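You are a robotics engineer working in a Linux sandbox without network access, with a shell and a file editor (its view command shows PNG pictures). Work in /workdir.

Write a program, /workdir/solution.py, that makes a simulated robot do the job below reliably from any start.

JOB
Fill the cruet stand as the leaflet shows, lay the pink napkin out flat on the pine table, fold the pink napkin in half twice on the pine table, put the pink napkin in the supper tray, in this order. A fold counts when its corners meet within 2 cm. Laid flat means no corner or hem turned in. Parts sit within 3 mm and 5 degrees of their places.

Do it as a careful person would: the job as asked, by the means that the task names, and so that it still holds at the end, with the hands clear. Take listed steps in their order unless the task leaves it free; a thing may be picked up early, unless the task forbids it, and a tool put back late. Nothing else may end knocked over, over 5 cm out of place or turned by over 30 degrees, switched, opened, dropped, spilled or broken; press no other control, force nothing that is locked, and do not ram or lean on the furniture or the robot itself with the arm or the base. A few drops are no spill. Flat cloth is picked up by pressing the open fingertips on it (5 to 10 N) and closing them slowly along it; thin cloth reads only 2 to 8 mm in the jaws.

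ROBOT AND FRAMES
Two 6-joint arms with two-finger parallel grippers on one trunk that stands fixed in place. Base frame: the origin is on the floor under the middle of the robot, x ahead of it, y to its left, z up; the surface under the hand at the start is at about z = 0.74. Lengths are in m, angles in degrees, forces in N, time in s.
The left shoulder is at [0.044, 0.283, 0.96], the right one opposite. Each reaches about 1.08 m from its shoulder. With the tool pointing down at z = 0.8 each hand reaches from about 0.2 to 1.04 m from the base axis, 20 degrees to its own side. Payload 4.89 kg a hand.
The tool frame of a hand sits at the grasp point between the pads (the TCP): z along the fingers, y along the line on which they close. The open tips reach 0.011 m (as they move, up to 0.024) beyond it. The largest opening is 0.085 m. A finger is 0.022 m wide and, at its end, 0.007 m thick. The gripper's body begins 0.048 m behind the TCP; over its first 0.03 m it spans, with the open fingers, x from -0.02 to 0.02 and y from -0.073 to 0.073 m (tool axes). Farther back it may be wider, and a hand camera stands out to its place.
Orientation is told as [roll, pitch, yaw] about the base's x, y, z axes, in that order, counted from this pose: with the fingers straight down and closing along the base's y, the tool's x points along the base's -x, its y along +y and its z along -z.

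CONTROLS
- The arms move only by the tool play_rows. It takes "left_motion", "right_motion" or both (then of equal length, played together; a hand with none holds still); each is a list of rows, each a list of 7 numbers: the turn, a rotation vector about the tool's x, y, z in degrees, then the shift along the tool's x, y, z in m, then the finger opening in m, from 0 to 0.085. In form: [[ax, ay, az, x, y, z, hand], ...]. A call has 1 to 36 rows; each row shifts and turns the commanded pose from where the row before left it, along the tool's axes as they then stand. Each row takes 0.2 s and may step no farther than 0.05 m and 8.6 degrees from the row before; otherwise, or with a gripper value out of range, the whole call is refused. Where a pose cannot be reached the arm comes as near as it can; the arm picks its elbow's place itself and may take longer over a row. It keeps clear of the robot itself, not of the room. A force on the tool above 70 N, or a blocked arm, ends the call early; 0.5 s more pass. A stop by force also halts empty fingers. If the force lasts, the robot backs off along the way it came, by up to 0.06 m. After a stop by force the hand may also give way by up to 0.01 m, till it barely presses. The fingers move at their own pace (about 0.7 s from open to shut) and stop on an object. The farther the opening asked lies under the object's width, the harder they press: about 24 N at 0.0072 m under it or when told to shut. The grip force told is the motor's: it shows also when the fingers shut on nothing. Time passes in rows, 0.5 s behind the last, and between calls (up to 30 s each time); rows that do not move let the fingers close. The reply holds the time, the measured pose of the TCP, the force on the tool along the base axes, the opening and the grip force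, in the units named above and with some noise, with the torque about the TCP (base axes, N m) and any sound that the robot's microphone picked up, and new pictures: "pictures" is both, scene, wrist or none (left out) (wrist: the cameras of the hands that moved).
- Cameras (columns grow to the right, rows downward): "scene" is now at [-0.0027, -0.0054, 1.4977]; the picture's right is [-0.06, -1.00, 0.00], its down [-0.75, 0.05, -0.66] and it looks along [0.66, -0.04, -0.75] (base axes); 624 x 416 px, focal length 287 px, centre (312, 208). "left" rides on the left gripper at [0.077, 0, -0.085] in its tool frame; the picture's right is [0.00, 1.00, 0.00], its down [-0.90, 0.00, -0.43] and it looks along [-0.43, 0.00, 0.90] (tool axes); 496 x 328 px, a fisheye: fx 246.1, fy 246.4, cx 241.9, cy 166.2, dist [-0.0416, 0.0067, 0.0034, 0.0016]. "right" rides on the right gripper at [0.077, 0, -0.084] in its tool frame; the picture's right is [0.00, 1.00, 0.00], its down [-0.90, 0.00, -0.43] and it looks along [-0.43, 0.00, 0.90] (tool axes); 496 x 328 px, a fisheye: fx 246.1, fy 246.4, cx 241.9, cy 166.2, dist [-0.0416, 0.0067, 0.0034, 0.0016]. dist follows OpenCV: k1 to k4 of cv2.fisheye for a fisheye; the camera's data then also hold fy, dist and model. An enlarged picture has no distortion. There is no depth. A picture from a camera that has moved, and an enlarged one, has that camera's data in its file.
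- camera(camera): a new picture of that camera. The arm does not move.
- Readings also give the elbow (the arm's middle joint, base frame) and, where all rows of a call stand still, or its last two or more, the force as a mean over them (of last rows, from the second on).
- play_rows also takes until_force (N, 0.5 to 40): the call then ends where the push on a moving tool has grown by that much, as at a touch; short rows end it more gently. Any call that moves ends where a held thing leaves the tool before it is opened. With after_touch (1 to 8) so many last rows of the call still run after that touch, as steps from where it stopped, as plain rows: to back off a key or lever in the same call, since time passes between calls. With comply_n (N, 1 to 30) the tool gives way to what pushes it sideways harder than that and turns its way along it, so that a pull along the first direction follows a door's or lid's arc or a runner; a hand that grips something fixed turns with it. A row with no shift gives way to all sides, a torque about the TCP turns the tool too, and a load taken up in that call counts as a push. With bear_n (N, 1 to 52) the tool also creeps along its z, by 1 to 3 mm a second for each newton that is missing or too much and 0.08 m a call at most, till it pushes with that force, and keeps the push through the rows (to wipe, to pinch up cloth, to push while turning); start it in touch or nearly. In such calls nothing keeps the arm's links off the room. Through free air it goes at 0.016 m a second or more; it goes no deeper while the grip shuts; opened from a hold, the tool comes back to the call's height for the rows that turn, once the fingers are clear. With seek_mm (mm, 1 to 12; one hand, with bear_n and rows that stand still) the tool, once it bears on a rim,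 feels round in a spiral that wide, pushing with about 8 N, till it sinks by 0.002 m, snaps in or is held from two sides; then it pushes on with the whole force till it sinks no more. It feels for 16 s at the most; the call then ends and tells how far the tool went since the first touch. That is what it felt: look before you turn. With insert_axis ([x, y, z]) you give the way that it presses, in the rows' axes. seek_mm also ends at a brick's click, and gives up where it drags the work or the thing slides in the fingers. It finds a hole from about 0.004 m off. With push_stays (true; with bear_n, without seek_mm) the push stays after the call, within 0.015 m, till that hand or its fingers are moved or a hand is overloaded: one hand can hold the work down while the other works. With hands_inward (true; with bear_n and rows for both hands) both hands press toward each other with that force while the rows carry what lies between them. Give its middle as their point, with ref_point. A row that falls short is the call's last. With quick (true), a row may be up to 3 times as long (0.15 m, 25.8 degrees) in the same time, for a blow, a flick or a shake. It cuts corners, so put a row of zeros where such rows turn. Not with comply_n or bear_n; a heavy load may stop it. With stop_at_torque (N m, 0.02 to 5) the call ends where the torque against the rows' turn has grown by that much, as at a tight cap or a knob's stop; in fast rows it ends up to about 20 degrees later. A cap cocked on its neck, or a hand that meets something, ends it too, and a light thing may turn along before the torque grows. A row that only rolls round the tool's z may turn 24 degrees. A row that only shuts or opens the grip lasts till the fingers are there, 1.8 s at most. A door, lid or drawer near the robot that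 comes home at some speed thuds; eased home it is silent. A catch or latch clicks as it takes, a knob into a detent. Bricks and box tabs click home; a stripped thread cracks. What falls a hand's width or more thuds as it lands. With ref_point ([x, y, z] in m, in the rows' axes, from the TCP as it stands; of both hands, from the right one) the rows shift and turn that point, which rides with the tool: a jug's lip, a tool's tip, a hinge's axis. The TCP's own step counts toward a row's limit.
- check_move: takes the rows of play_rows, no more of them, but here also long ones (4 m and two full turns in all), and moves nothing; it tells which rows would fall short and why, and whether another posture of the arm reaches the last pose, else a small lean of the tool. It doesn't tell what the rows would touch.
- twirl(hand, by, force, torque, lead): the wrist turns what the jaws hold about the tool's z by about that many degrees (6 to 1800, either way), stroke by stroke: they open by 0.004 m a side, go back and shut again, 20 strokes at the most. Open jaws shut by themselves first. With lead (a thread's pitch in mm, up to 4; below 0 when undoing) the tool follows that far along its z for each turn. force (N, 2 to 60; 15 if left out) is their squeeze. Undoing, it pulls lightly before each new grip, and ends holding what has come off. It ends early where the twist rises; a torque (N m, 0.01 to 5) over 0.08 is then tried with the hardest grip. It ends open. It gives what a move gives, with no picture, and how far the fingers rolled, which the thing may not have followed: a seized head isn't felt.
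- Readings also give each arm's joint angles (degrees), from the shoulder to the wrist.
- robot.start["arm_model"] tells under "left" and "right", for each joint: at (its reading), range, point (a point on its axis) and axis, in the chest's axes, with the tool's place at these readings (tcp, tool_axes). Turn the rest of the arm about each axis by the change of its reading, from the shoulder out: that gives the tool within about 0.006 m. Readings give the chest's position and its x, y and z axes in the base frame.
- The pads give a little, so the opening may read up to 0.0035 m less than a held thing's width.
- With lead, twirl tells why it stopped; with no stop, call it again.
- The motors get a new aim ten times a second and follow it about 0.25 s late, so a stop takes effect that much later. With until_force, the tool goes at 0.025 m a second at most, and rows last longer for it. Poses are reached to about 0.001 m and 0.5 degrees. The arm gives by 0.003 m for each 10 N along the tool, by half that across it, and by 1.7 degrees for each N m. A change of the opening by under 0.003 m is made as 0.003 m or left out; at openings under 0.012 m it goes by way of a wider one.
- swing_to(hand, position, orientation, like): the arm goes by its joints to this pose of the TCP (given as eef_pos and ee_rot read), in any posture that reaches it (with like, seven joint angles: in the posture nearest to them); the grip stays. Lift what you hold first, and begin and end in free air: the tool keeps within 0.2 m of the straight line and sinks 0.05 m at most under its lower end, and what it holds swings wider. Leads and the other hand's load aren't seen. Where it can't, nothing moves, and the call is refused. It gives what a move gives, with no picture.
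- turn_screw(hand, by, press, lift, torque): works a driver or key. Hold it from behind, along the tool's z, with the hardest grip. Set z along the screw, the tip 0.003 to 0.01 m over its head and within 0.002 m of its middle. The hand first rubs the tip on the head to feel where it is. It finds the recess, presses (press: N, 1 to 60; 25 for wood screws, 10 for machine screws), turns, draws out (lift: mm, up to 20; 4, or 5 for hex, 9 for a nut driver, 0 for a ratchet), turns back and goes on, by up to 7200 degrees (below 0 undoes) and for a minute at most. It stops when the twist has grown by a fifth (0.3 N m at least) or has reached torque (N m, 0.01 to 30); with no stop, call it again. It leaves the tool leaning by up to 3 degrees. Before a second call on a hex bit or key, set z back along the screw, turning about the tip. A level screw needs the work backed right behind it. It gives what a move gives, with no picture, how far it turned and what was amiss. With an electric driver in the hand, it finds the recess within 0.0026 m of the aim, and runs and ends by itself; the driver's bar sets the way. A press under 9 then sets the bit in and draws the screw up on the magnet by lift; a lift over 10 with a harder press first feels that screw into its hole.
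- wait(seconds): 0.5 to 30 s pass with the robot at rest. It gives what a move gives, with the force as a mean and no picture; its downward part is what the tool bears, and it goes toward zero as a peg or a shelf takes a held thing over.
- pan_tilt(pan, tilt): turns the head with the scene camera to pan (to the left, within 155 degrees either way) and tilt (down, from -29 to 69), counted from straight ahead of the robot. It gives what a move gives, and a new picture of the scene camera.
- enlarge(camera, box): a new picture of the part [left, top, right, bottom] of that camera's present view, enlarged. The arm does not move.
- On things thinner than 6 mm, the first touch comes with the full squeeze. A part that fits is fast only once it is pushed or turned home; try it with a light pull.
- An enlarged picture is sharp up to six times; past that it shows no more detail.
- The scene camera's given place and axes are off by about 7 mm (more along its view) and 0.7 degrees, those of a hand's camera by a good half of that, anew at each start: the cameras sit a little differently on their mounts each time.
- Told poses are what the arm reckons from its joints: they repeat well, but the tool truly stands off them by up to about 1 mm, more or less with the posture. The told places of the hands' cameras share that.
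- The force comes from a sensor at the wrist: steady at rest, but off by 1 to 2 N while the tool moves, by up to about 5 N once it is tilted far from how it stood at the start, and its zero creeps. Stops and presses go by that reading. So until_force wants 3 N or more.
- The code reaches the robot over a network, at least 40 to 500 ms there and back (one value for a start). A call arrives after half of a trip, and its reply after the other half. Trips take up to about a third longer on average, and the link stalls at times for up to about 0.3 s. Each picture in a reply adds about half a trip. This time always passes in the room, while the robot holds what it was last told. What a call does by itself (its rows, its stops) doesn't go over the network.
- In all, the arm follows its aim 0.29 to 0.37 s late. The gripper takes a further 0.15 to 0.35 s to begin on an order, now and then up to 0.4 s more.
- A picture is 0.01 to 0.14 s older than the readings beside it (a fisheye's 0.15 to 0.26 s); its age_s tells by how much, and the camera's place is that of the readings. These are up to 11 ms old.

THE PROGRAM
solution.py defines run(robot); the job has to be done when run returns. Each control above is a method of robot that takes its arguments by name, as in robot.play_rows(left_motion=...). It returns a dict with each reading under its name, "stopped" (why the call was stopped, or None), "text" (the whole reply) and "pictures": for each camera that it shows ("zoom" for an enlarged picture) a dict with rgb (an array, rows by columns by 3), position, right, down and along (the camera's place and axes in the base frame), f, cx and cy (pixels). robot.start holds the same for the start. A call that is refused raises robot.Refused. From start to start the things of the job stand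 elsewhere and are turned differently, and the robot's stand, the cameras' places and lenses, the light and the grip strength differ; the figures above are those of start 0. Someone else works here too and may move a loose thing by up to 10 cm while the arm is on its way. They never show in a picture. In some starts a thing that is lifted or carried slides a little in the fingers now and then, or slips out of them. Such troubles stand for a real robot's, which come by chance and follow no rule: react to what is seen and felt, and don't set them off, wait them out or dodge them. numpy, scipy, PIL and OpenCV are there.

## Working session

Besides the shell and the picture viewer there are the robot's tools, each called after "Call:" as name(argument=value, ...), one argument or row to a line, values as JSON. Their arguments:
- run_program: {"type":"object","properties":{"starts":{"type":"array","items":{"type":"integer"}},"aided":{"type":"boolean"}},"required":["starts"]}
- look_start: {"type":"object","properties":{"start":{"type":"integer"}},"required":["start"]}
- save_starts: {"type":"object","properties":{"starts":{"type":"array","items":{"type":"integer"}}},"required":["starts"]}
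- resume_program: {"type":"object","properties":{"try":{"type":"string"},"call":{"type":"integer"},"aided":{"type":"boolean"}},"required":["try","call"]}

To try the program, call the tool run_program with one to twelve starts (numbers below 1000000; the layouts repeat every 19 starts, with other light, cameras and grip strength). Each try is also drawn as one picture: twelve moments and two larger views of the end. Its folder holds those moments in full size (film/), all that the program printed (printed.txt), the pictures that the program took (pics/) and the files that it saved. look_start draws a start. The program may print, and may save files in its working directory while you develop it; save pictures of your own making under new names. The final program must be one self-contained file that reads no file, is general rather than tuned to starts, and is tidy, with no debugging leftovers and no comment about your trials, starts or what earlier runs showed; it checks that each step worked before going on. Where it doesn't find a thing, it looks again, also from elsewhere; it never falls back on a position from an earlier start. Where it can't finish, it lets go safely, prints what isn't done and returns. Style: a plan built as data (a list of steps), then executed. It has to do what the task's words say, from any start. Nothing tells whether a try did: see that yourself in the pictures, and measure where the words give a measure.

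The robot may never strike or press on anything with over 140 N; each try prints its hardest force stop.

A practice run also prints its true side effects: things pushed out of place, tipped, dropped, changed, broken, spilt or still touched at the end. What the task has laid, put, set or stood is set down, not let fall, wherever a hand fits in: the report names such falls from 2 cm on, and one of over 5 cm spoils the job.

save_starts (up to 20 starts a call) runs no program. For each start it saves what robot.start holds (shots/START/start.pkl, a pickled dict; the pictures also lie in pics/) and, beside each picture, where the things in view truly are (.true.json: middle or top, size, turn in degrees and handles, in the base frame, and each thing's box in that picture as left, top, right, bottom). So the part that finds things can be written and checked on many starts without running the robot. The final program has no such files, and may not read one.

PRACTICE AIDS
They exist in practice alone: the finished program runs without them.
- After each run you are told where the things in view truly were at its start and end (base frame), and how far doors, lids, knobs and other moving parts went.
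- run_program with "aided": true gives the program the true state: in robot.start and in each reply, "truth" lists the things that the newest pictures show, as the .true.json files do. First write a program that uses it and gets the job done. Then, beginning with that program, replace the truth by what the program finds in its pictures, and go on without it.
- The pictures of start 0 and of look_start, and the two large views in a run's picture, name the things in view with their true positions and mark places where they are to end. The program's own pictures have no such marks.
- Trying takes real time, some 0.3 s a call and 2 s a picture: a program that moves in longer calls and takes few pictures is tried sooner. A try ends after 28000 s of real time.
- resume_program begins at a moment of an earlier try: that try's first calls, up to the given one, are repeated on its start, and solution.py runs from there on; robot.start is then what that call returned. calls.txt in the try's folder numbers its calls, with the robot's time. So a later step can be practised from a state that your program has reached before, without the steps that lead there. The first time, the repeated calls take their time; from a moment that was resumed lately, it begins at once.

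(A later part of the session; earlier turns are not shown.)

```bash
cd /workdir && cat dev/p4_find.py dev/p5_scene.py
```

```text
# ---------------------------------------------------------------- what the things look like

# Tints: log colours less those of the pine table.
PALETTE = {
    "wood": [(0.0, 0.0, 0.0), (-0.25, 0.07, -0.02), (0.2, -0.05, 0.06), (-0.4, -0.01, -0.08)],
    "walnut": [(-0.45, 0.09, 0.07), (-0.7, 0.13, 0.07), (-1.05, 0.13, 0.01), (-0.35, 0.0, 0.14)],
    "white": [(0.48, -0.22, 0.39), (0.1, -0.19, 0.35), (0.55, -0.27, 0.5), (-0.25, -0.16, 0.3)],
    "pink": [(0.2, -0.02, 0.48), (-0.15, 0.08, 0.48), (-0.4, 0.42, 0.75)],
    "black": [(-1.03, -0.07, 0.19), (-1.4, -0.12, 0.25), (-0.8, -0.05, 0.13)],
    "brown": [(-1.0, 0.33, -0.2), (-0.75, 0.27, -0.15), (-1.3, 0.4, -0.1)],
    "green": [(-0.18, -0.46, -0.56), (-0.43, -0.36, -0.59), (-0.2, -0.3, -0.35)],
    "yellow": [(0.08, -0.02, -1.0), (0.12, -0.05, -0.65), (-0.5, 0.04, -0.95), (-0.94, 0.08, -0.7), (0.0, 0.02, -0.42)],
    "tray": [(-0.46, -0.52, 0.22), (-0.9, -0.5, 0.22), (-0.3, -0.42, 0.3)],
}
TINT_SPREAD = np.array([0.25, 0.06, 0.09], np.float32)

# profile: (radius, height) up the side; rims: (radius, height, degrees seen on either side of the front);
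# tips: how high over the part's foot the fingertips take it; held: its width there.
Shape = namedtuple("Shape", "profile rims tips held")
SHAKER = Shape([(0.016, 0.0), (0.016, 0.048), (0.0135, 0.054), (0.0124, 0.067)],
               [(0.016, 0.0, 75), (0.0135, 0.0536, 70), (0.0124, 0.061, 180)], 0.026, 0.032)
BOTTLE = Shape([(0.018, 0.0), (0.018, 0.049), (0.0095, 0.068), (0.0092, 0.098)],
               [(0.018, 0.0, 75), (0.018, 0.049, 110), (0.0095, 0.080, 60), (0.0092, 0.090, 180)], 0.066, 0.019)
POT = Shape([(0.02, 0.0), (0.02, 0.0415)], [(0.02, 0.0, 70), (0.02, 0.0415, 180), (0.017, 0.0415, 180)], 0.018, 0.04)
LID = Shape([(0.021, 0.006), (0.021, 0.009), (0.007, 0.012), (0.007, 0.026)],
            [(0.021, 0.008, 180), (0.007, 0.024, 180)], 0.0135, 0.014)

# hole: along the stand from its middle, left to right with the handle at the back, as on the leaflet;
# seat: the height of the part's foot there.
Part = namedtuple("Part", "shape colour hole seat")
STAND_TOP, HOLE_FLOOR = 0.02, 0.008
PARTS = {
    "salt pot": Part(SHAKER, "white", -0.098, HOLE_FLOOR),
    "pepper pot": Part(SHAKER, "black", -0.053, HOLE_FLOOR),
    "vinegar bottle": Part(BOTTLE, "brown", -0.005, HOLE_FLOOR),
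    "oil bottle": Part(BOTTLE, "green", 0.045, HOLE_FLOOR),
    "mustard pot": Part(POT, "yellow", 0.096, HOLE_FLOOR),
    "mustard lid": Part(LID, "yellow", 0.096, HOLE_FLOOR + 0.036),
}
STAND_HALF, HOLE_ROW, HOLE_PLAY = np.array([0.123, 0.034]), -0.0035, 0.001
HANDLE_ROW, HANDLE_HALF, HANDLE_TOP = 0.027, 0.031, 0.078
TABLE_HALF = np.array([0.35, 0.65])
TRAY_HALF, TRAY_FLOOR, TRAY_RIM = np.array([0.15, 0.12]), 0.004, 0.018
LEAFLET_HALF, LEAFLET_TOP, LEAFLET_LEAN = 0.21, 0.27, 0.35


class Frame(namedtuple("Frame", "centre yaw")):
    """A place and a turn on the table."""

    def to_base(self, local):
        along = direction(self.yaw)
        return self.centre + np.asarray(local) @ np.array([along, left_of(along)])

    def to_local(self, xy):
        along = direction(self.yaw)
        return (np.asarray(xy)[..., :2] - self.centre) @ np.column_stack([along, left_of(along)])

    def corners(self, half):
        return self.to_base(np.array([[1, 1], [-1, 1], [-1, -1], [1, -1]]) * half)


def colour_shares(view, wood=None):
    """For each colour of the palette, how surely each pixel has it."""
    colours = log_colours(cv2.GaussianBlur(view.rgb, (0, 0), 0.8))
    tint = (colours - (wood_colour(colours[::5, ::5]) if wood is None else wood)) / TINT_SPREAD
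    misfit = {name: np.min([np.sum((tint - np.float32(entry / TINT_SPREAD)) ** 2, -1) for entry in entries], 0)
              for name, entries in PALETTE.items()}
    least = np.min(list(misfit.values()), 0)
    weights = {name: np.exp((least - value) / 2) for name, value in misfit.items()}
    total = sum(weights.values())
    return {name: weight / total for name, weight in weights.items()}


class Sight:
    """Several pictures of the table, sorted by colour."""

    def __init__(self, views, wood=None):
        self.views = views
        self.shares = [colour_shares(view, wood) for view in views]

    def map(self, grid, colours, height=0.0):
        total, count = np.zeros(grid.shape, np.float32), np.zeros(grid.shape, np.float32)
        for view, shares in zip(self.views, self.shares):
            share, seen = view.from_above(grid, height, sum(shares[colour] for colour in colours))
            total += share * seen
            count += seen
        return total / np.maximum(count, 1)


# ---------------------------------------------------------------- finding the things

def find_table(view):
    """The frame of the pine table's top, or None. Its near edge merges with the apron, so the far one counts."""
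    grid = Grid((0.2, -1.0), (1.5, 1.0), 0.005)
    rgb, seen = view.from_above(grid)
    colours = log_colours(rgb)
    middle = seen & (np.abs(grid.xy - [0.75, 0.0]) < [0.25, 0.5]).all(-1)
    wood = morph(seen & is_wood(colours - wood_colour(colours[middle])), cv2.MORPH_CLOSE, 2)
    labels, count = ndimage.label(morph(wood, cv2.MORPH_OPEN, 7))
    sizes = np.bincount(labels.ravel(), minlength=count + 1)[1:] * grid.cell ** 2
    if sizes.sum() < 0.3:
        return None
    top = np.isin(labels, 1 + np.flatnonzero(sizes > 0.03))
    centre, size, angle = cv2.minAreaRect(grid.xy[top].astype(np.float32))
    yaw = wrap(angle + (90 if size[0] > size[1] else 0), 180)
    return Frame(np.array(centre) + direction(yaw) * (min(size) / 2 - TABLE_HALF[0]), yaw)


def match_boxes(grid, boxes, yaws):
    """The frame in which boxes, each (map, weight, low corner, high corner), have the highest weighted mean."""
    reach = int(max(np.linalg.norm(np.abs([low, high]).max(0)) for _, _, low, high in boxes) / grid.cell) + 1
    offsets = (np.moveaxis(np.indices((2 * reach + 1,) * 2), 0, -1) - reach) * grid.cell
    best = (-np.inf, None)
    for yaw in yaws:
        local = Frame(np.zeros(2), yaw).to_local(offsets)
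        score = 0
        for share, weight, low, high in boxes:
            kernel = np.all((local >= low) & (local <= high), -1).astype(np.float32)
            score = score + weight * cv2.filter2D(share, -1, kernel / kernel.sum(), borderType=cv2.BORDER_CONSTANT)
        cell = np.unravel_index(np.argmax(score), grid.shape)
        if score[cell] > best[0]:
            best = (float(score[cell]), Frame(grid.xy[cell], float(yaw)))
    return best


def match_rectangle(grid, share, half, border):
    """The rectangle that is filled with this colour and has none of it in a border round it."""
    ratio = np.prod(half) / (np.prod(half + border) - np.prod(half))
    boxes = [(share, 1 + ratio, -half, half), (share, -1 - ratio, -half - border, half + border)]
    return match_boxes(grid, boxes, np.arange(0, 180, 3))


def find_tray(sight, grid):
    score, frame = match_rectangle(grid, sight.map(grid, ["tray"], 0.01), TRAY_HALF, 0.03)
    return frame if score > 0.3 else None


def find_leaflet(sight, grid):
    """The frame of the leaflet's foot, with its second axis pointing behind it."""
    paper, wood = sight.map(grid, ["white"]), sight.map(grid, ["wood"])
    boxes = [(paper, 1.0, (-LEAFLET_HALF, 0.0), (LEAFLET_HALF, 0.025)),
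             (wood, 0.5, (-LEAFLET_HALF, -0.02), (LEAFLET_HALF, 0.0))]
    score, frame = match_boxes(grid, boxes, np.arange(-130, -49, 2))
    return frame if score > 0.95 else None


def part_probes(shape):
    """Points on a part's coloured side and points just off it: (towards the camera, sideways, up)."""
    (radius, low), (_, high) = shape.profile[:2]

    def arc(size, height, angles):
        return [(*(size * direction(angle)), height) for angle in angles]

    front, all_round = np.linspace(-60, 60, 5), np.arange(0, 360, 30)
    if shape is LID:
        return np.array(arc(0.017, high, all_round)), np.array(arc(0.026, high, all_round))
    levels = np.linspace(low + 0.003, high - 0.003, 5)
    on = [point for level in levels for point in arc(radius - 0.001, level, front)]
    off = arc(radius + 0.005, low, front) + [point for level in levels for point in arc(radius + 0.005, level, (-90, 90))]
    if shape is POT:
        on, off = on + arc(radius - 0.002, high, all_round), off + arc(radius + 0.005, high, front + 180)
    return np.array(on), np.array(off)


def facing(view, centres, offsets):
    """Offsets (towards the camera, sideways, up) from each of these places on the table, as points."""
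    towards = view.position[:2] - centres
    towards = (towards / np.linalg.norm(towards, axis=-1, keepdims=True))[:, None]
    xy = centres[:, None] + offsets[:, :1] * towards + offsets[:, 1:2] * towards[..., ::-1] * [-1, 1]
    return at_height(xy, offsets[:, 2])


def find_part(sight, name, places):
    """The one of these places where the part stands on the table, or None."""
    part = PARTS[name]
    on, off = part_probes(part.shape)
    best, found = 0.55, None
    for view, shares in zip(sight.views, sight.shares):
        share = shares[part.colour]
        probe = facing(view, places, on[2:3])[:, 0]
        likely = places[view.shows(probe) & (sample(share, view.project(probe)) > 0.3)]
        if len(likely):
            score = (sample(share, view.project(facing(view, likely, on))).mean(1)
                     - sample(share, view.project(facing(view, likely, off)), 1).mean(1))
            if score.max() > best:
                near = np.linalg.norm(likely - likely[score.argmax()], axis=1) < 0.008
                best, found = score.max(), likely[near & (score > score.max() - 0.05)].mean(0)
    return found


def cloth_mask(sight, grid, height=0.0, allowed=True):
    """The patch of the map that the napkin covers: the pale one with the most pink in it."""
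    pink = sight.map(grid, ["pink"], height)
    pale = allowed & (pink + sight.map(grid, ["white"], height) > 0.5)
    labels, count = ndimage.label(morph(pale, cv2.MORPH_CLOSE, 0.003 / grid.cell))
    amounts = ndimage.sum(pink, labels, np.arange(1, count + 1)) * grid.cell ** 2
    if not count or amounts.max() < 0.0005:
        return None
    return ndimage.binary_fill_holes(labels == 1 + amounts.argmax())


# ---------------------------------------------------------------- fitting outlines to edges

def ring(centre, radius, angles):
    """Points of a level circle, and its tangents."""
    spokes = np.column_stack([direction(np.asarray(angles, float)).T, np.zeros(len(angles))])
    return centre + radius * spokes, np.cross([0, 0, 1], spokes)


def line(start, end, count):
    return np.linspace(start, end, count), np.tile(unit(np.subtract(end, start)), (count, 1))


def joined(pieces):
    return tuple(np.vstack(column) for column in zip(*pieces))


def part_outline(shape, foot, view, lean=np.eye(3), sunk=0.0):
    """The edges that the view shows of a part with its foot at this point, so far sunk into a hole."""
    eye = lean.T @ (view.position - foot)
    front = heading(eye)
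    pieces = [ring([0, 0, height], radius, front + np.linspace(-half, half, 30, endpoint=half < 180))
              for radius, height, half in shape.rims]
    (radius, low), (_, high) = shape.profile[:2]
    if shape is not LID:
        aside = np.degrees(np.arccos(min(radius / np.linalg.norm(eye[:2]), 1.0)))
        for angle in (front - aside, front + aside):
            side = radius * direction(angle)
            pieces.append(line([*side, low + 0.004], [*side, high - 0.004], 12))
    points, tangents = joined(pieces)
    shown = points[:, 2] >= sunk
    return foot + points[shown] @ lean.T, tangents[shown] @ lean.T


def part_solids(shape, foot, lean=np.eye(3)):
    """The part as convex sets of points, a little oversize."""
    rings = [ring([0, 0, height], radius + 0.002, np.arange(0, 360, 30))[0] for radius, height in shape.profile]
    return [foot + np.vstack(pair) @ lean.T for pair in zip(rings, rings[1:])]


def hole_of(stand, name):
    return stand.to_base([PARTS[name].hole, HOLE_ROW])


def stand_outline(stand):
    pieces = [ring(at_height(hole_of(stand, name), STAND_TOP), part.shape.profile[0][0] + HOLE_PLAY, np.arange(0, 360, 9))
              for name, part in PARTS.items() if part.shape is not LID]
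    corners = at_height(stand.corners(STAND_HALF), STAND_TOP)
    pieces += [line(a + 0.06 * (b - a), b - 0.06 * (b - a), int(distance(a, b) / 0.008))
               for a, b in zip(corners, np.roll(corners, 1, 0))]
    return joined(pieces)


def covered_by(view, solids):
    """The pixels that these convex sets of points cover."""
    mask = np.zeros(view.rgb.shape[:2], np.uint8)
    for solid in solids:
        pixels = np.clip(view.project(solid), -5000, 5000).astype(np.float32)
        cv2.fillConvexPoly(mask, np.round(cv2.convexHull(pixels)).astype(np.int32), 1)
    return mask.astype(np.float32)


class Edges:
    """The colour edges of a picture, without those that the given solids hide."""

    def __init__(self, view, solids=()):
        self.view = view
        colours = cv2.GaussianBlur(log_colours(view.rgb), (0, 0), 1.2)
        self.slopes = [np.ascontiguousarray(slope) for slope in np.gradient(colours, axis=(1, 0))]
        self.hidden = covered_by(view, solids)

    def across(self, points, tangents):
        """The outline's pixels, its normals in the picture, and which of them can be seen."""
        pixels = self.view.project(points)
        along = self.view.project(points + 1e-4 * tangents) - pixels
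        normals = along[..., ::-1] * [1, -1] / np.maximum(np.linalg.norm(along, axis=-1, keepdims=True), 1e-9)
        return pixels, normals, self.view.shows(points, 5) & (sample(self.hidden, pixels) < 0.5)

    def strength(self, pixels, normals):
        return np.linalg.norm(sum(sample(slope, pixels) * normals[..., i:i + 1] for i, slope in enumerate(self.slopes)), axis=-1)

    def best_shift(self, outline, shifts):
        """The one of these shifts that lays the outline on the strongest edges."""
        points, tangents = outline
        _, normals, seen = self.across(points, tangents)
        if not seen.any():
            return np.zeros(3)
        strength = self.strength(self.view.project(points[seen] + shifts[:, None]), normals[seen])
        return shifts[np.argmax(np.sqrt(np.minimum(strength, 0.08)).mean(1))]

    def fit(self, outline, start, freedom):
        """Draw outline(values) onto the nearest edges. Returns the values and the share that then lies on edges."""
        values = start = np.asarray(start, float)
        scale = self.view.focal[0] / distance(self.view.position, outline(start)[0].mean(0))
        for reach in (0.003, 0.002, 0.0012, 0.001):
            pixels, normals, seen = self.across(*outline(values))
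            if seen.sum() < 20:
                return start, 0.0
            steps = np.arange(-1, 1.001, 0.05) * max(reach * scale, 2.5)
            strength = self.strength(pixels[:, None] + steps[:, None] * normals[:, None], normals[:, None])
< truncated lines 303-305 >
...peak < len(steps) - 1) * np.clip(strength.max(1) / 0.04, 0, 1)
            noise = max(0.0003 * scale, 0.5)

            def misfit(trial):
                off = np.sum((self.view.project(outline(trial)[0]) - target) * normals, 1) / noise
                return np.concatenate([weight * off / np.sqrt(1 + np.abs(off)), 2 * (trial - start) / freedom])

            values = least_squares(misfit, values, x_scale=freedom, max_nfev=8).x
        off = np.abs(np.sum((self.view.project(outline(values)[0]) - target) * normals, 1))
        return values, float(np.mean(((off < 2 * noise) & (weight > 0.3))[seen]))


def shifts_within(reach, step):
    offsets = Grid.around((0, 0), reach, step).xy.reshape(-1, 2)
    return np.column_stack([offsets, np.zeros(len(offsets))])


def fit_part(edges, shape, foot, reach, sunk=0.0):
    """The foot of an upright part within reach of this one, and the share of its outline that is seen."""

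    def outline(xy):
        return part_outline(shape, np.append(xy, foot[2]), edges.view, sunk=sunk)

    start = foot[:2] + edges.best_shift(outline(foot[:2]), shifts_within(reach, 0.0007))[:2]
    xy, support = edges.fit(outline, start, np.full(2, 0.003))
    return np.append(xy, foot[2]), support


def fit_stand(edges, stand, reach):
    centre = stand.centre + edges.best_shift(stand_outline(stand), shifts_within(reach, 0.001))[:2]
    values, support = edges.fit(lambda values: stand_outline(Frame(values[:2], values[2])),
                                [*centre, stand.yaw], np.array([0.004, 0.004, 3.0]))
    return Frame(values[:2], float(values[2])), support


def find_stand(sight, grid, allowed, contents):
    """The stand's frame, its way round told by the sizes of its holes; or None. contents(stand) is what stands in it."""
    share = sight.map(grid, ["walnut", "brown"], 0.015) * allowed
    for _ in range(3):
        _, rough = match_rectangle(grid, share, STAND_HALF, 0.015)
        corners = at_height(rough.corners(STAND_HALF + 0.01), STAND_TOP)
        view = max(sight.views, key=lambda view: view.shows(corners).sum())
        fits = []
        for turn in (0, 180):
            edges = Edges(view, contents(Frame(rough.centre, rough.yaw + turn)))
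            fits += [fit_stand(edges, Frame(rough.centre, rough.yaw + turn + slant), 0.014) for slant in (-4, 0, 4)]
        stand, support = max(fits, key=lambda fit: fit[1])
        if support > 0.55:
            return stand
        share = share * ~grid.polygon(rough.corners(STAND_HALF * 0.7))
    return None


def fit_table(views, table):
    """The table's frame, set right by its near edge as these views from over the table show it; or None."""
    strip = Grid((-0.1, -0.5), (0.1, 0.5), 0.002)
    points = at_height(table.to_base(strip.xy - [TABLE_HALF[0], 0.0]), 0.0)
    seen = np.array([view.shows(points) for view in views])
    wood = np.array([sample(colour_shares(view)["wood"], view.project(points)) for view in views])
    profile = (wood * seen).sum((0, 2)) / np.maximum(seen.sum((0, 2)), 1)
    step = np.convolve(profile, [1] * 8 + [-1] * 8, "valid").argmax() + 7.5
    rough = strip.low[0] + step * strip.cell - TABLE_HALF[0]
    marks = []
    for view in views:
        middle = table.to_local(view.position)[1]

        def outline(ends):
            return line(*at_height(table.to_base([[ends[0], middle - 0.15], [ends[1], middle + 0.15]]), 0.0), 60)

        ends, support = Edges(view).fit(outline, [rough, rough], np.full(2, 0.006))
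        if support > 0.8:
            marks.append((middle, ends.mean()))
    if len(marks) < 2 or np.ptp([middle for middle, _ in marks]) < 0.2:
        return None
    across, depth = np.transpose(marks)
    slope, edge = least_squares(lambda values: np.polyval(values, across) - depth, [0.0, rough], loss="soft_l1", f_scale=0.0005).x
    return Frame(table.to_base([edge - 0.001 + TABLE_HALF[0], 0.0]), table.yaw - np.degrees(slope))


# ---------------------------------------------------------------- the hand among the things

def box_corners(x, y, z):
    return np.array(list(itertools.product(x, y, z)), float)


def hand_boxes(opening):
    """Fingers, gripper, camera and wrist as boxes in the tool's frame: ranges of x, y and z."""
    tip, gap = fingertip(opening), opening / 2
    fingers = [((-half, half), (side * gap, side * (gap + thick)), reach) for side in (-1, 1)
               for half, thick, reach in ((0.011, 0.0075, (tip - 0.038, tip)), (0.014, 0.03, (-0.045, tip - 0.036)))]
    span = 0.056 + 0.2 * opening
    return fingers + [((-0.02, 0.02), (-span, span), (-0.078, -0.045)), ((-0.04, 0.04), (-0.063, 0.063), (-0.15, -0.078)),
                      ((0.04, 0.1), (-0.022, 0.022), (-0.12, -0.068)), ((-0.05, 0.05), (-0.05, 0.05), (-0.3, -0.15))]


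def hand_solids(pose, oversize):
    boxes = [box_corners(*box) for box in hand_boxes(pose.opening)]
    return [pose.position + (box + oversize * np.sign(box - box.mean(0))) @ pose.axes.T for box in boxes]


def finger_solids(pose):
    """What of the hand its own camera sees."""
    return hand_solids(pose, 0.0015)[:5]


def hand_points(pose):
    """Points on the hand's underside."""
    points = [box_corners(np.linspace(*x, int(abs(x[1] - x[0]) / 0.012) + 2), np.linspace(*y, int(abs(y[1] - y[0]) / 0.012) + 2), z[1:])
              for x, y, z in hand_boxes(pose.opening)]
    return pose.position + np.vstack(points) @ pose.axes.T


def room_left(points, posts):
    """The least gap between the points and upright posts, each (x, y, radius, top over the table)."""
    posts = posts[np.all((posts[:, :2] > points[:, :2].min(0) - 0.1) & (posts[:, :2] < points[:, :2].max(0) + 0.1), 1)]
    aside = np.linalg.norm(points[:, None, :2] - posts[:, :2], axis=-1) - posts[:, 2]
    return float(np.min(np.maximum(aside, points[:, 2:] - TABLE_Z - posts[:, 3]), initial=0.06))


def posts_at(places, radius, top):
    places = np.reshape(places, (-1, 2))
    return np.column_stack([places, np.full(len(places), radius), np.full(len(places), top)])


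def yaw_of(axes):
    return heading(left_of(-axes[:2, 1]))


class Scene:
    """What is known of the table and the things on it."""

    def __init__(self, rig):
        self.rig = rig
        self.table = self.grid = self.sight = None
        self.leaflet = self.tray = self.stand = self.bed = self.tray_home = None
        self.wood = {}
        self.loose = {}
        self.seated = []
        self.cloth = np.empty((0, 2))

    def foot_in(self, stand, name):
        return at_height(hole_of(stand, name), PARTS[name].seat)

    def contents(self, stand):
        """What stands up from the stand, as solids."""
        handle = [at_height(stand.to_base(box_corners(u, (HANDLE_ROW - 0.004, HANDLE_ROW + 0.004), [0])[:, :2].repeat(2, 0)), np.tile(h, 4))
                  for u, h in (((-0.035, -0.027), (STAND_TOP, HANDLE_TOP)), ((0.027, 0.035), (STAND_TOP, HANDLE_TOP)),
                               ((-0.033, 0.033), (HANDLE_TOP - 0.012, HANDLE_TOP + 0.002)))]
        return handle + [solid for name in self.seated for solid in part_solids(PARTS[name].shape, self.foot_in(stand, name))]

    def posts(self, without=(), cloth=True):
        """All that stands on the table, as posts."""
        posts = [posts_at(self.cloth if cloth else [], 0.008, 0.04)]
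        feet = {name: at_height(xy, 0.0) for name, xy in self.loose.items()}
        if self.stand:
            feet.update({name: self.foot_in(self.stand, name) for name in self.seated})
            block = box_corners(np.linspace(-0.115, 0.115, 17), (-0.026, 0.0, 0.026), [0])[:, :2]
            handle = np.linspace([-HANDLE_HALF, HANDLE_ROW], [HANDLE_HALF, HANDLE_ROW], 11)
            posts += [posts_at(self.stand.to_base(block), 0.011, STAND_TOP), posts_at(self.stand.to_base(handle), 0.0035, HANDLE_TOP)]
        for name, foot in feet.items():
            if name not in without:
                posts += [posts_at(foot[:2], radius, foot[2] - TABLE_Z + height) for radius, height in PARTS[name].shape.profile[1:]]
        if self.tray:
            corners = self.tray.corners(TRAY_HALF - 0.005)
            posts += [posts_at(np.linspace(a, b, 24), 0.007, TRAY_RIM) for a, b in zip(corners, np.roll(corners, 1, 0))]
        if self.leaflet:
            for top in np.linspace(0.03, LEAFLET_TOP, 7):
                row = np.linspace([-LEAFLET_HALF, LEAFLET_LEAN * top], [LEAFLET_HALF, LEAFLET_LEAN * top], 22)
                posts.append(posts_at(self.leaflet.to_base(row), 0.012, top))
            posts.append(posts_at(self.leaflet.to_base(box_corners((-0.17, 0.0, 0.17), (0.14, 0.18), [0])[:, :2]), 0.05, LEAFLET_TOP))
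        return np.vstack(posts)

    def is_open_table(self, xy, margin=0.0):
        """Which places lie on the table's top and not behind the leaflet, as the scene camera sees it."""
        inside = np.all(np.abs(self.table.to_local(xy)) < TABLE_HALF - margin, -1)
        if self.leaflet:
            camera = self.leaflet.to_local(self.rig.camera_now("scene").position)
            local = self.leaflet.to_local(xy)
            crossing = camera[0] + (local[..., 0] - camera[0]) * -camera[1] / np.maximum(local[..., 1] - camera[1], 1e-3)
            inside &= ~((local[..., 1] > -0.005 - margin) & (np.abs(crossing) < LEAFLET_HALF + 0.02 + margin))
        return inside

    def travel(self, goals, load=0.0):
        """Bring hands to poses over the table, round the leaflet; load is how far what they hold hangs under the TCP."""
        posts = self.posts()
        paths = {}
        for hand, goal in goals.items():
            start = self.rig.aim[hand]
            goal = Pose(*(old if new is None else new for old, new in zip(start, goal)))
            halfway = turn_about([0, 0, 1], (yaw_of(goal.axes) - yaw_of(start.axes)) / 2) @ start.axes
            top = max(start.position[2], goal.position[2])

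            def route(back):
                ends = [np.append(pose.position[:2], top) for pose in (start, goal)]
                ends = [end if reach_to_spare(hand, end, pose.axes) > 0.003 else pose.position for end, pose in zip(ends, (start, goal))]
                middle = np.append((ends[0] + ends[1])[:2] / 2 - [back, 0.0], top)
                return [Pose(ends[0], start.axes, start.opening), Pose(middle, halfway, goal.opening),
                        Pose(ends[1], goal.axes, goal.opening), goal]

            def room(path):
                between = [a._replace(position=a.position + part * (b.position - a.position), axes=(a, b)[part > 0.5].axes)
                           for a, b in zip(path[:2], path[1:3]) for part in (0.2, 0.4, 0.6, 0.8, 1.0)][:-1]
                return min(room_left(np.vstack([hand_points(pose), pose.position - [0, 0, load]]), posts) for pose in between)

            paths[hand] = max((route(back) for back in (0.0, 0.08, 0.16, 0.3)), key=lambda path: min(room(path), 0.015))
        self.rig.go(paths)

    def park(self, hands=HANDS):
        """Take the hands out of the scene camera's view of the table."""
        places = {hand: np.array([0.4, 0.54 * SIDE[hand], 1.1]) for hand in hands}
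        away = [hand for hand in hands if distance(self.rig.pose(hand).position, places[hand]) > 0.02]
        if away:
            self.rig.go({hand: [Pose(np.append(self.rig.aim[hand].position[:2], max(self.rig.aim[hand].position[2], TABLE_Z + 0.16)))] for hand in away})
            self.travel({hand: Pose(places[hand], tool_axes()) for hand in away})

    def find_table(self):
        self.park()
        for pan, tilt in ((None, None), (0, 46), (0, 35), (20, 46), (-20, 46)):
            if pan is not None:
                self.rig.turn_head(pan, tilt)
            view = self.rig.picture("scene")
            self.table = find_table(view)
            if self.table and view.shows(at_height(self.table.corners(TABLE_HALF), 0.0), 8).all():
                break
        if not self.table:
            raise Trouble("the pine table is not in sight")
        corners = self.table.corners(TABLE_HALF)
        self.grid = Grid(corners.min(0), corners.max(0), 0.004)

    def calibrate(self):
        """Learn how the cameras sit on their mounts, from pictures of the table's grain out of many poses."""
        rig, pictures = self.rig, {hand: [] for hand in HANDS}
        for yaw, height, ahead in ((0, 0.28, -0.14), (70, 0.21, -0.11), (0, 0.16, -0.09), (-70, 0.21, -0.17)):
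            self.travel({hand: Pose(at_height(self.table.to_base([ahead, 0.05 + 0.27 * SIDE[hand]]), height),
                                    tool_axes(yaw, 10), WIDE_OPEN) for hand in HANDS})
            rig.wait(0.5)
            for hand in HANDS:
                pictures[hand].append((hand, rig.picture(hand).picture))
        self.park()
        overhead = [("scene", view.picture) for view in self.scene_views()]
        corners = self.table.corners(TABLE_HALF - 0.01)
        grid = Grid(corners.min(0), corners.max(0), 0.002)
        for hand in HANDS:
            rig.errors, _ = align_on_grain(pictures[hand], rig.errors, [hand], grid)
        rig.errors, agreement = align_on_grain(pictures["left"] + pictures["right"] + overhead, rig.errors, [*HANDS, "scene"], grid)
        if agreement < 0.8:
            raise Trouble("the cameras' pictures of the table do not agree")
        views = {hand: [View(picture, rig.errors[hand]) for _, picture in pictures[hand]] for hand in HANDS}
        self.wood = {hand: wood_colour(np.array([log_colours(view.rgb[::4, ::4]) for view in views[hand]])) for hand in HANDS}
        table = fit_table(views["left"] + views["right"], self.table)
        if not table:
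            raise Trouble("the table's near edge is not in sight")
        self.table = table

    def scene_views(self):
        return [self.rig.close_up("scene", box_around(self.table.to_base([0.0, across]), (TABLE_HALF[0], 0.24), 0.05))
                for across in (0.42, 0.0, -0.42)]

    def look_over(self):
        """Find all things anew with the scene camera."""
        self.park()
        self.take_in(Sight(self.scene_views()))

    def take_in(self, sight):
        self.sight = sight
        self.leaflet = find_leaflet(sight, self.grid) or self.leaflet
        allowed = self.is_open_table(self.grid.xy)
        self.tray = find_tray(sight, self.grid)
        self.stand = find_stand(sight, self.grid, allowed, self.contents)
        places = Grid(self.grid.low, self.grid.xy[-1, -1], 0.002).xy.reshape(-1, 2)
        places = places[self.is_open_table(places)]
        found = {name: find_part(sight, name, places) for name in PARTS if name not in self.seated}
        self.loose = {name: xy for name, xy in found.items() if xy is not None}
        cloth = cloth_mask(sight, self.grid, 0.015, allowed)
        self.cloth = np.empty((0, 2)) if cloth is None else self.grid.xy[::3, ::3][cloth[::3, ::3]]
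        for xy in self.loose.values():
            self.cloth = self.cloth[np.linalg.norm(self.cloth - xy, axis=1) > 0.03]


def survey(scene):
    scene.find_table()
    scene.calibrate()
    scene.look_over()
```

```bash
cd /workdir && cat dev/p2_calib.py dev/p6_cruet.py dev/p9_plan.py dev/dbg.py dev/x10.py dev/xr.py dev/mk.sh
```

```text
# ---------------------------------------------------------------- colours and camera mounts

def log_colours(rgb):
    """Per pixel: brightness, redness and blueness, as logarithms, so that a colour cast only shifts them."""
    logs = np.log(np.asarray(rgb, np.float32) + 6.0)
    return np.stack([logs[..., 1], logs[..., 0] - logs[..., 1], logs[..., 2] - logs[..., 1]], -1)


def wood_colour(colours):
    """The commonest warm colour among these, which is the pine table's."""
    colours = colours.reshape(-1, 3)
    warm = colours[(colours[:, 1] > 0.1) & (colours[:, 2] < -0.35) & (colours[:, 0] > 3.6)]
    if len(warm) < 50:
        return np.median(colours, 0)
    colour = np.median(warm, 0)
    for _ in range(3):
        colour = np.median(warm[np.argsort(np.linalg.norm((warm - colour) * [0.3, 1, 1], axis=1))[:len(warm) // 2]], 0)
    return colour.astype(np.float32)


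def is_wood(tint):
    """tint: log colours less the table's."""
    return (np.abs(tint[..., 0]) < 0.5) & (np.abs(tint[..., 1] + 0.2 * tint[..., 0]) < 0.11) & (np.abs(tint[..., 2]) < 0.2)


def blur_within(image, mask, sigma):
    weight = mask.astype(np.float32)
    return cv2.GaussianBlur(image * weight, (0, 0), sigma) / np.maximum(cv2.GaussianBlur(weight, (0, 0), sigma), 1e-3)


def align_on_grain(pictures, errors, free, grid):
    """Adjust the mount errors of the cameras in free until all pictures show the same grain on the grid.

    pictures: list of (camera, picture). Returns the new errors and how well the grain then agrees (0 to 1).
    """
    errors = {camera: error.copy() for camera, error in errors.items()}
    points = at_height(grid.xy, 0.0)
    prior = np.tile([1 / 0.008] * 3 + [1 / 0.005] * 3, len(free)) ** 2
    agreement = 0.0
    for fine in (0.006, 0.006, 0.004, 0.003, 0.002, 0.002, 0.002):
        views = [View(picture, errors[camera]) for camera, picture in pictures]
        colours, masks = [], []
        for view in views:
            rgb, seen = view.from_above(grid)
            colours.append(log_colours(rgb))
            wood = seen & is_wood(colours[-1] - wood_colour(colours[-1][seen][::11]))
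            wood = seen & morph(wood, cv2.MORPH_CLOSE, 0.004 / grid.cell)
            masks.append(morph(wood, cv2.MORPH_ERODE, 0.012 / grid.cell))
        normal, gradient = np.diag(prior), prior * np.concatenate([errors[camera] for camera in free])
        scores = []
        for a, b in itertools.combinations(range(len(views)), 2):
            both = masks[a] & masks[b]
            if both.sum() < 1500 or not {pictures[a][0], pictures[b][0]} & set(free):
                continue
            grains = [blur_within(colours[i][..., 0], both, fine / grid.cell)
                      - blur_within(colours[i][..., 0], both, 4 * fine / grid.cell) for i in (a, b)]
            used = morph(both, cv2.MORPH_ERODE, 2) & (np.indices(grid.shape).sum(0) % 3 == 0)
            if used.sum() < 300:
                continue
            grains = [grain / grain[used].std() for grain in grains]
            slope = np.stack(np.gradient((grains[0] + grains[1]) / 2, grid.cell), -1)[used]
            residual = (grains[0] - grains[1])[used]
            jacobian = np.zeros((len(residual), len(prior)))
            for i, sign in ((a, 1), (b, -1)):
                if pictures[i][0] in free:
                    first = 6 * free.index(pictures[i][0])
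                    jacobian[:, first:first + 6] -= sign * grain_shift(views[i], points[used], slope)
            spread = 1.5 * np.median(np.abs(residual))
            weight = 0.01 / (spread ** 2 + residual ** 2 / 4)
            normal += jacobian.T @ (jacobian * weight[:, None])
            gradient += jacobian.T @ (residual * weight)
            scores.append(1 - spread ** 2 / 2)
        step = np.linalg.solve(normal, -gradient)
        for index, camera in enumerate(free):
            errors[camera] += step[6 * index:6 * index + 6]
        agreement = float(np.median(scores)) if scores else 0.0
    return errors, agreement


def grain_shift(view, points, slope):
    """How far the mapped grain moves along its slope for each of the six mount errors."""
    rays = points - view.position
    pull = np.column_stack([slope, -(slope * rays[:, :2]).sum(1) / rays[:, 2]])
    return np.hstack([np.cross(rays, pull) @ view.axes, pull @ view.axes])


# ---------------------------------------------------------------- filling the stand

LOOK_HEIGHT, CARRY_HEIGHT = 0.155, 0.122
GRIP_PLAY, RELEASE_PLAY = 0.02, 0.008
Hold = namedtuple("Hold", "hand foot lean")


def grip_pose(shape, foot, yaw, pitch, play):
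    axes = tool_axes(yaw, pitch)
    tips = foot + [0, 0, shape.tips + 0.011 * abs(np.sin(np.radians(pitch)))]
    return Pose(tips - axes[:, 2] * fingertip(shape.held), axes, shape.held + play)


def best_grip(hand, shape, foot, pitch, play, posts):
    """(merit, pose) of the way round to hold a part at this place that leaves the hand the most room."""
    options = [(-1.0, None)]
    for yaw in range(-120, 121, 10):
        pose = grip_pose(shape, foot, yaw, pitch, play)
        raised = pose.position + [0, 0, CARRY_HEIGHT + 0.01]
        if reach_to_spare(hand, raised, pose.axes) > 0.004:
            room = room_left(hand_points(pose), posts)
            options.append((min(room, 0.008) + 0.1 * min(room, 0.025) - 1e-5 * abs(yaw) - 2e-4 * abs(pitch), pose))
    return max(options, key=lambda option: option[0])


def choose_grip(scene, name):
    """The hand, its lean and its pose for taking the part, such that it can also set it into the stand."""
    shape, posts = PARTS[name].shape, scene.posts(without=[name])
    options = []
    for hand, pitch in itertools.product(HANDS, (0, -15, -28)):
        take, pose = best_grip(hand, shape, at_height(scene.loose[name], 0.0), pitch, GRIP_PLAY, posts)
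        put, _ = best_grip(hand, shape, scene.foot_in(scene.stand, name), pitch, RELEASE_PLAY, scene.posts([name, "mustard pot"]))
        options.append((min(take, put), hand, pitch, pose))
        if options[-1][0] > 0.004:
            break
    merit, hand, pitch, pose = max(options, key=lambda option: option[0])
    if merit < -0.02:
        raise Trouble(f"no hand can reach both the {name} and its place")
    return hand, pitch, pose


def hand_edges(scene, hand, points, solids=()):
    """The edges in a close-up of these points from the hand's camera."""
    rig = scene.rig
    return Edges(rig.close_up(hand, points), [*finger_solids(rig.pose(hand)), *solids])


def take_part(scene, name):
    """Look at the part from close by, close the fingers on it and note how it sits in them."""
    rig, shape = scene.rig, PARTS[name].shape
    height = shape.profile[-1][1]
    hand, pitch, pose = choose_grip(scene, name)
    foot = at_height(scene.loose[name], 0.0)
    scene.travel({hand: pose._replace(position=at_height(pose.position, LOOK_HEIGHT), opening=0.07)})
    rig.wait(0.5)
    seen, support = fit_part(hand_edges(scene, hand, box_around(foot, 0.04, height)), shape, foot, 0.012)
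    note("look", name, seen, support)
    if support < 0.65:
        raise Trouble(f"the {name} is not where it was")
    pose = pose._replace(position=pose.position + seen - foot)
    foot, scene.loose[name] = seen, seen[:2]
    above = pose.position + [0, 0, height - shape.tips + 0.008]
    rig.go({hand: [pose._replace(position=at_height(above, LOOK_HEIGHT))]})
    rig.go({hand: [Pose(np.maximum(above, at_height(above, 0.13)))]})
    if rig.move({hand: [pose]}, until_force=4):
        raise Trouble(f"the fingers met something on their way down to the {name}")
    rig.grip({hand: 0.0})
    rig.go({hand: [Pose()]})
    note("grip", name, rig.width(hand), rig.squeeze(hand))
    if abs(rig.width(hand) - shape.held + 0.001) > 0.004:
        raise Trouble(f"the fingers did not close on the {name}")
    seen, support = fit_part(hand_edges(scene, hand, box_around(foot, 0.03, height)), shape, foot, 0.003)
    pose = rig.pose(hand)
    note("held", name, seen, support, pose.axes.T @ (seen - pose.position))
    foot = seen if support > 0.5 else foot
    del scene.loose[name]
    return Hold(hand, pose.axes.T @ (foot - pose.position), pose.axes.T), pitch


def held_part(rig, hold):
    """The held part's foot and axes in the base frame."""
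    pose = rig.pose(hold.hand)
    return pose.position + pose.axes @ hold.foot, pose.axes @ hold.lean


def review_hold(scene, name, hold):
    """See whether the part has slid or swung between the fingers."""
    rig, shape = scene.rig, PARTS[name].shape
    pose = rig.pose(hold.hand)
    foot, lean = held_part(rig, hold)
    edges = hand_edges(scene, hold.hand, np.vstack(part_solids(shape, foot, lean) + [foot - [0, 0, 0.02]]))
    pivot = foot + lean[:, 2] * (shape.tips + 0.01)

    def moved(values):
        swing = turn_about(pose.axes[:, 1], values[2])
        return pivot + swing @ (foot - pivot) + pose.axes[:, [0, 2]] @ values[:2], swing @ lean

    def outline(values):
        new_foot, new_lean = moved(values)
        return part_outline(shape, new_foot, edges.view, new_lean)

    values, support = edges.fit(outline, np.zeros(3), np.array([0.002, 0.003, 4.0]))
    note("review", name, values * [1000, 1000, 1], support)
    return hold


def sight_hole(scene, name, hold):
    """Where the held part's foot is to go, as the hand's camera sees it now."""
    rig = scene.rig
    solids = part_solids(PARTS[name].shape, *held_part(rig, hold))
    if PARTS[name].shape is LID:
        pot = scene.foot_in(scene.stand, "mustard pot")
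        edges = hand_edges(scene, hold.hand, box_around(pot, 0.035, 0.05), solids)
        seen, support = fit_part(edges, POT, pot, 0.004, STAND_TOP)
        goal = at_height(seen, PARTS[name].seat)
    else:
        near = scene.stand.to_base([np.clip(PARTS[name].hole, -0.04, 0.04), 0.0])
        region = at_height(Frame(near, scene.stand.yaw).corners((0.095, 0.045)), STAND_TOP)
        edges = hand_edges(scene, hold.hand, region, solids + scene.contents(scene.stand))
        stand, support = fit_stand(edges, scene.stand, 0.005)
        scene.stand = stand if support > 0.5 else scene.stand
        goal = scene.foot_in(scene.stand, name)
    note("hole", name, goal, scene.stand.yaw, support)
    return goal if support > 0.5 else None


def set_part(scene, name, hold, pitch):
    """Carry the held part over its place and lower it until it stands there."""
    rig, part, hand = scene.rig, PARTS[name], hold.hand
    rim = STAND_TOP if part.shape is not LID else part.seat + 0.006
    _, pose = best_grip(hand, part.shape, scene.foot_in(scene.stand, name), pitch, RELEASE_PLAY, scene.posts(["mustard pot"] if part.shape is LID else []))

    def holding(foot):
        return Pose(foot - pose.axes @ hold.foot, pose.axes)

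    rig.go({hand: [Pose(rig.aim[hand].position + [0, 0, CARRY_HEIGHT])]}, speed=0.15)
    scene.travel({hand: holding(at_height(hole_of(scene.stand, name), CARRY_HEIGHT))}, load=hold.foot[2])
    rig.wait(0.5)
    hold = review_hold(scene, name, hold)
    goal = sight_hole(scene, name, hold)
    if goal is None:
        raise Trouble("the stand is not where it was")
    rig.go({hand: [holding(at_height(goal, CARRY_HEIGHT)), holding(at_height(goal, rim + 0.03))]}, speed=0.12)
    rig.settle([hand])
    hold = review_hold(scene, name, hold)
    again = sight_hole(scene, name, hold)
    goal = goal if again is None else again
    rig.go({hand: [holding(at_height(goal, rim + 0.005))]}, speed=0.06)
    rig.settle([hand])
    stopped = rig.move({hand: [holding(goal - [0, 0, 0.005])]}, speed=0.01, until_force=4)
    note("down", name, stopped, held_part(rig, hold)[0] - goal, rig.force(hand))
    rig.grip({hand: part.shape.held + RELEASE_PLAY})
    rig.go({hand: [Pose()]})
    rig.go({hand: [Pose(at_height(rig.aim[hand].position, LOOK_HEIGHT + 0.01))]}, speed=0.12)
    rig.go({hand: [Pose(opening=0.07)]}, rest=2)
    edges = hand_edges(scene, hand, box_around(goal, 0.035, part.seat + part.shape.profile[-1][1]))
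    seen, support = fit_part(edges, part.shape, goal, 0.005, STAND_TOP - part.seat)
    note("seated", name, seen - goal, support)
    scene.seated.append(name)


def seat_part(scene, name):
    if name not in scene.loose or not scene.stand:
        raise Trouble(f"the {name} or the stand is not in sight")
    hold, pitch = take_part(scene, name)
    set_part(scene, name, hold, pitch)


# ---------------------------------------------------------------- the plan

Step = namedtuple("Step", "words action arguments", defaults=((),))

PLAN = [
    Step("look over the table", survey),
    *(Step(f"set the {name} in its place", seat_part, (name,)) for name in PARTS),
]


def run(robot):
    scene = Scene(Rig(robot))
    for step in PLAN:
        for attempt in range(3):
            try:
                step.action(scene, *step.arguments)
                break
            except Trouble as trouble:
                print(f"{step.words}: {trouble}")
                scene.rig.grip({hand: 0.06 for hand in HANDS})
                scene.look_over()
    scene.park()


# ======== dev only
import time as _t, json as _j, pickle as _p, traceback as _tb
_log=open('log.txt','w'); _t0=_t.time(); _S={'clock':0,'n':0,'truth':{}}
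np.set_printoptions(precision=4,suppress=True,linewidth=200)
def _f(x): return f'{x:.4g}' if isinstance(x,float) else str(x)
def note(*a):
    _log.write(f"[{_S['n']} {_t.time()-_t0:.0f}s sim{_S['clock']:.0f}] "+' '.join(_f(x) for x in a)+'\n'); _log.flush()
_print=print
def print(*a): note('PRINT',*a); _print(*a)
def keep(name,rgb): cv2.imwrite(f"k{_S['n']:03d}_{name}.jpg",np.clip(rgb,0,255).astype(np.uint8)[...,::-1])
def truth(name): return _S['truth'].get(name)
def _take(r):
    t=r.get('truth')
    if t:
        for x in (t['things'] if isinstance(t,dict) else t): _S['truth'].setdefault(x['name'],{}).update(x)
class _Spy:
    def __init__(s,r): s._r=r; s.start=r.start; s.Refused=r.Refused; s._c=open('moves.txt','w'); _take(r.start); _j.dump(r.start.get('truth'),open('truth.json','w'))
    def __getattr__(s,k):
        def call(**kw):
            r=getattr(s._r,k)(**kw); _S['n']+=1; _S['clock']=r.get('clock',_S['clock']); _take(r)
            hs=[h for h in HANDS if h+'_motion' in kw or k=='wait'] if k!='check_move' else []
            s._c.write(f"{_S['n']} t{_S['clock']} {k} "+' '.join(f'{a}={len(b) if a.endswith("motion") else b}' for a,b in kw.items())+' '+' '.join(f"{h[0].upper()} {r[h+'_eef_pos']} {r[h+'_ee_rot']} F{r[h+'_contact_force']} w{r[h+'_gripper_width']} g{r[h+'_grip_force']}" for h in hs)+f" {r.get('stopped') or ''}\n"); s._c.flush()
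            if k=='play_rows' and 'last_text' not in _S: _S['last_text']=1; s._c.write(r['text']+'\n'+str(list(r))+'\n')
            if r.get('stopped') or 'sound' in r.get('text','').lower(): note('  stop',r.get('stopped'),[l for l in r['text'].split('\n') if 'sound' in l.lower()])
            return r
        return call
_run=run
_init=Scene.__init__
def _init2(s,rig): _init(s,rig); _S['scene']=s
Scene.__init__=_init2
def run(robot):
    try: _run(_Spy(robot))
    except Exception: note('CRASH',_tb.format_exc()); _print('CRASH')
    s=_S['scene']; _p.dump(dict(errors=s.rig.errors,table=tuple(s.table),wood=s.wood,**{k:getattr(s,k) and tuple(getattr(s,k)) for k in ('leaflet','tray','stand','bed','tray_home')},seated=s.seated,loose=s.loose),open('state.pkl','wb')); note('END')
import os as _os
START=int(_os.getcwd().split('start')[-1]) if 'start' in _os.getcwd() else -1
note('cwd',_os.getcwd())
def show_cloth(view,c):
    if c is None: note('CLOTH none'); return
    n=truth('pink napkin') or {}
    im=np.ascontiguousarray(view.from_above(c.grid,0.002)[0]); px=lambda p:tuple(np.round(c.grid.pixels(p)).astype(int))
    for p in c.outline[::6]: cv2.circle(im,px(p),0,(0,0,255),-1)
    for k in c.corners: cv2.line(im,px(k.tip),px(k.tip+0.012*k.inward),(0,120,0),1)
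    for p in n.get('own_corners',[]): cv2.circle(im,px(np.array(p)),4,(255,0,0),1)
    im=np.ascontiguousarray(im[::-1,::-1]); H,W=im.shape[:2]
    for k in c.corners: x,y=px(k.tip-0.018*k.inward); cv2.putText(im,f'{k.merit:.2f}',(W-x-15,H-y+4),0,0.45,(0,0,0),1,cv2.LINE_AA)
    keep('cloth',im); note('CLOTH area',c.area/0.09,'open',n.get('lies_open'),'top',n.get('top_z'),mm(np.array(n.get('own_corners',[[0,0,0]]))-[0,0,0.74]),'gaps',_gaps(n))
def snapshot(scene,xy,h,hands=False):
    scene.rig.close_up('scene',box_around(xy,0.2,h))
    if hands:
        for hand in HANDS: scene.rig.picture(hand)
def jaws(scene,hands):
    for hand in hands:
        p=scene.rig.pose(hand); t=p.position+p.axes[:,2]*0.024
        v=scene.rig.close_up(hand,[t+d for d in box_corners((-0.035,0.035),(-0.035,0.035),(-0.02,0.02))]); keep('jaw'+hand[0],v.rgb)
def mm(v): return np.round(np.asarray(v)*1000).astype(int).tolist()
def _gaps(n):
    if 'own_corners' not in n: return ''
    c=np.array(n['own_corners']); return mm(np.linalg.norm(c[:,None]-c,axis=-1)[np.triu_indices(4,1)])
def show_corner(view,grid,patch,corner,found):
    im=np.ascontiguousarray(cv2.resize(view.from_above(grid,0.002)[0],None,fx=2,fy=2)); px=lambda p:tuple(np.round(2*grid.pixels(p)+0.5).astype(int))
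    if patch is not None:
        for p in patch.outline[::4]: cv2.circle(im,px(p),0,(0,0,255),-1)
    cv2.circle(im,px(corner.tip),3,(255,255,0),1)
    if found: cv2.line(im,px(found.tip),px(found.tip+0.012*found.inward),(0,120,0),1)
    c=np.array((truth('pink napkin') or {}).get('own_corners',[[0,0,0]]))
    for p in c: cv2.circle(im,px(p),4,(255,0,0),1)
    keep('corner',im[::-1,::-1]); near=c[np.linalg.norm(c[:,:2]-corner.tip,axis=1)<0.045]
    note('  corner seen-expected',found and mm(found.tip-corner.tip),'true-expected',mm(near-[*corner.tip,0.74]))
def gauge(scene,tag):
    if truth('pink napkin'):
        scene.rig.robot.enlarge(camera='scene',box=[200,100,460,300]); n=truth('pink napkin'); note('  TRUE',tag,mm(np.array(n['own_corners'])-[0,0,0.74]),'gaps',_gaps(n),'top',n['top_z'])
V={}
def _run(robot):
    scene=Scene(Rig(robot)); survey(scene); scene.bed,room=choose_bed(scene); note('bed',scene.bed,room)
    for step in (spread_napkin,first_fold,second_fold):
        for k in range(3):
            note('STEP',step.__name__)
            try: step(scene); break
            except Trouble as t:
                note('TROUBLE',t); let_go(scene,HANDS,0.05)
                if step is not spread_napkin: return
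        else: return
RUN=int(_os.getcwd().split('/')[-1].split('_')[0])
def resumed(robot,base):
    rig=Rig.__new__(Rig); rig.robot=robot; rig.reading=robot.start
    st=_p.load(open(f'/workdir/runs/{base}/state.pkl','rb')); rig.errors=st['errors']
    robot.start=dict(_p.load(open('/workdir/shots/%d/start.pkl'%(START%19),'rb')))
    rig.wait(0.5); robot.start.update({k:v for k,v in rig.reading.items() if k!='pictures'})
    robot.start['pictures']={c:robot.camera(camera=c)['pictures'][c] for c in ('scene','left','right')}
    rig.aim={h:rig.pose(h) for h in HANDS}; rig.lens=dict(robot.start['pictures'])
    scene=Scene(rig); scene.table=Frame(*st['table']); scene.wood=st['wood']
    c=scene.table.corners(TABLE_HALF); scene.grid=Grid(c.min(0),c.max(0),0.004)
    return scene
def own(scene):
    scene.rig.robot.enlarge(camera='scene',box=[200,100,460,300]); return np.array(truth('pink napkin')['own_corners'])
def scoop(scene,hand,edge,inward,opening,beyond,tilt,bias,force=7,steps=5,flip=None):
    """edge: point on the hem; bias 1 = inner finger stays, 0 symmetric, -1 outer stays"""
    rig=scene.rig
    yaw=min(wrap(heading(inward)+np.array([90,-90])),key=abs)
    axes=turn_about([*left_of(inward),0],-tilt)@tool_axes(yaw)
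    mid=edge+inward*(opening/2*np.cos(np.radians(tilt))-beyond)
    pose=tips_at(mid,0.012+(opening/2+0.007)*abs(np.sin(np.radians(tilt))),axes,opening)
    rig.go({hand:[pose._replace(position=pose.position+[0,0,0.1]),pose]},speed=0.2)
    rig.move({hand:[Pose()]*4},bear_n=force)
    p0=rig.pose(hand).position; t0=_S['clock']; y=axes[:,1]*np.sign(axes[:2,1]@inward)
    os_=list(np.linspace(opening,0,steps+1)[1:])
    rig.move({hand:[Pose(p0+y*(bias*(opening-o)/2+0.0003*(i+1)),None,o) for i,o in enumerate(os_)]},rest=3,bear_n=force)
    note('scoop',dict(opening=opening,beyond=beyond,tilt=tilt,bias=bias),'z',p0[2],rig.pose(hand).position[2],'w',rig.width(hand),'g',rig.squeeze(hand),'t',_S['clock']-t0)
    return axes
#!/bin/sh
cd /workdir; cat dev/p[0-9]_*.py dev/dbg.py "$@" > solution.py; python3 -c "import ast;ast.parse(open('/workdir/solution.py').read())"
```

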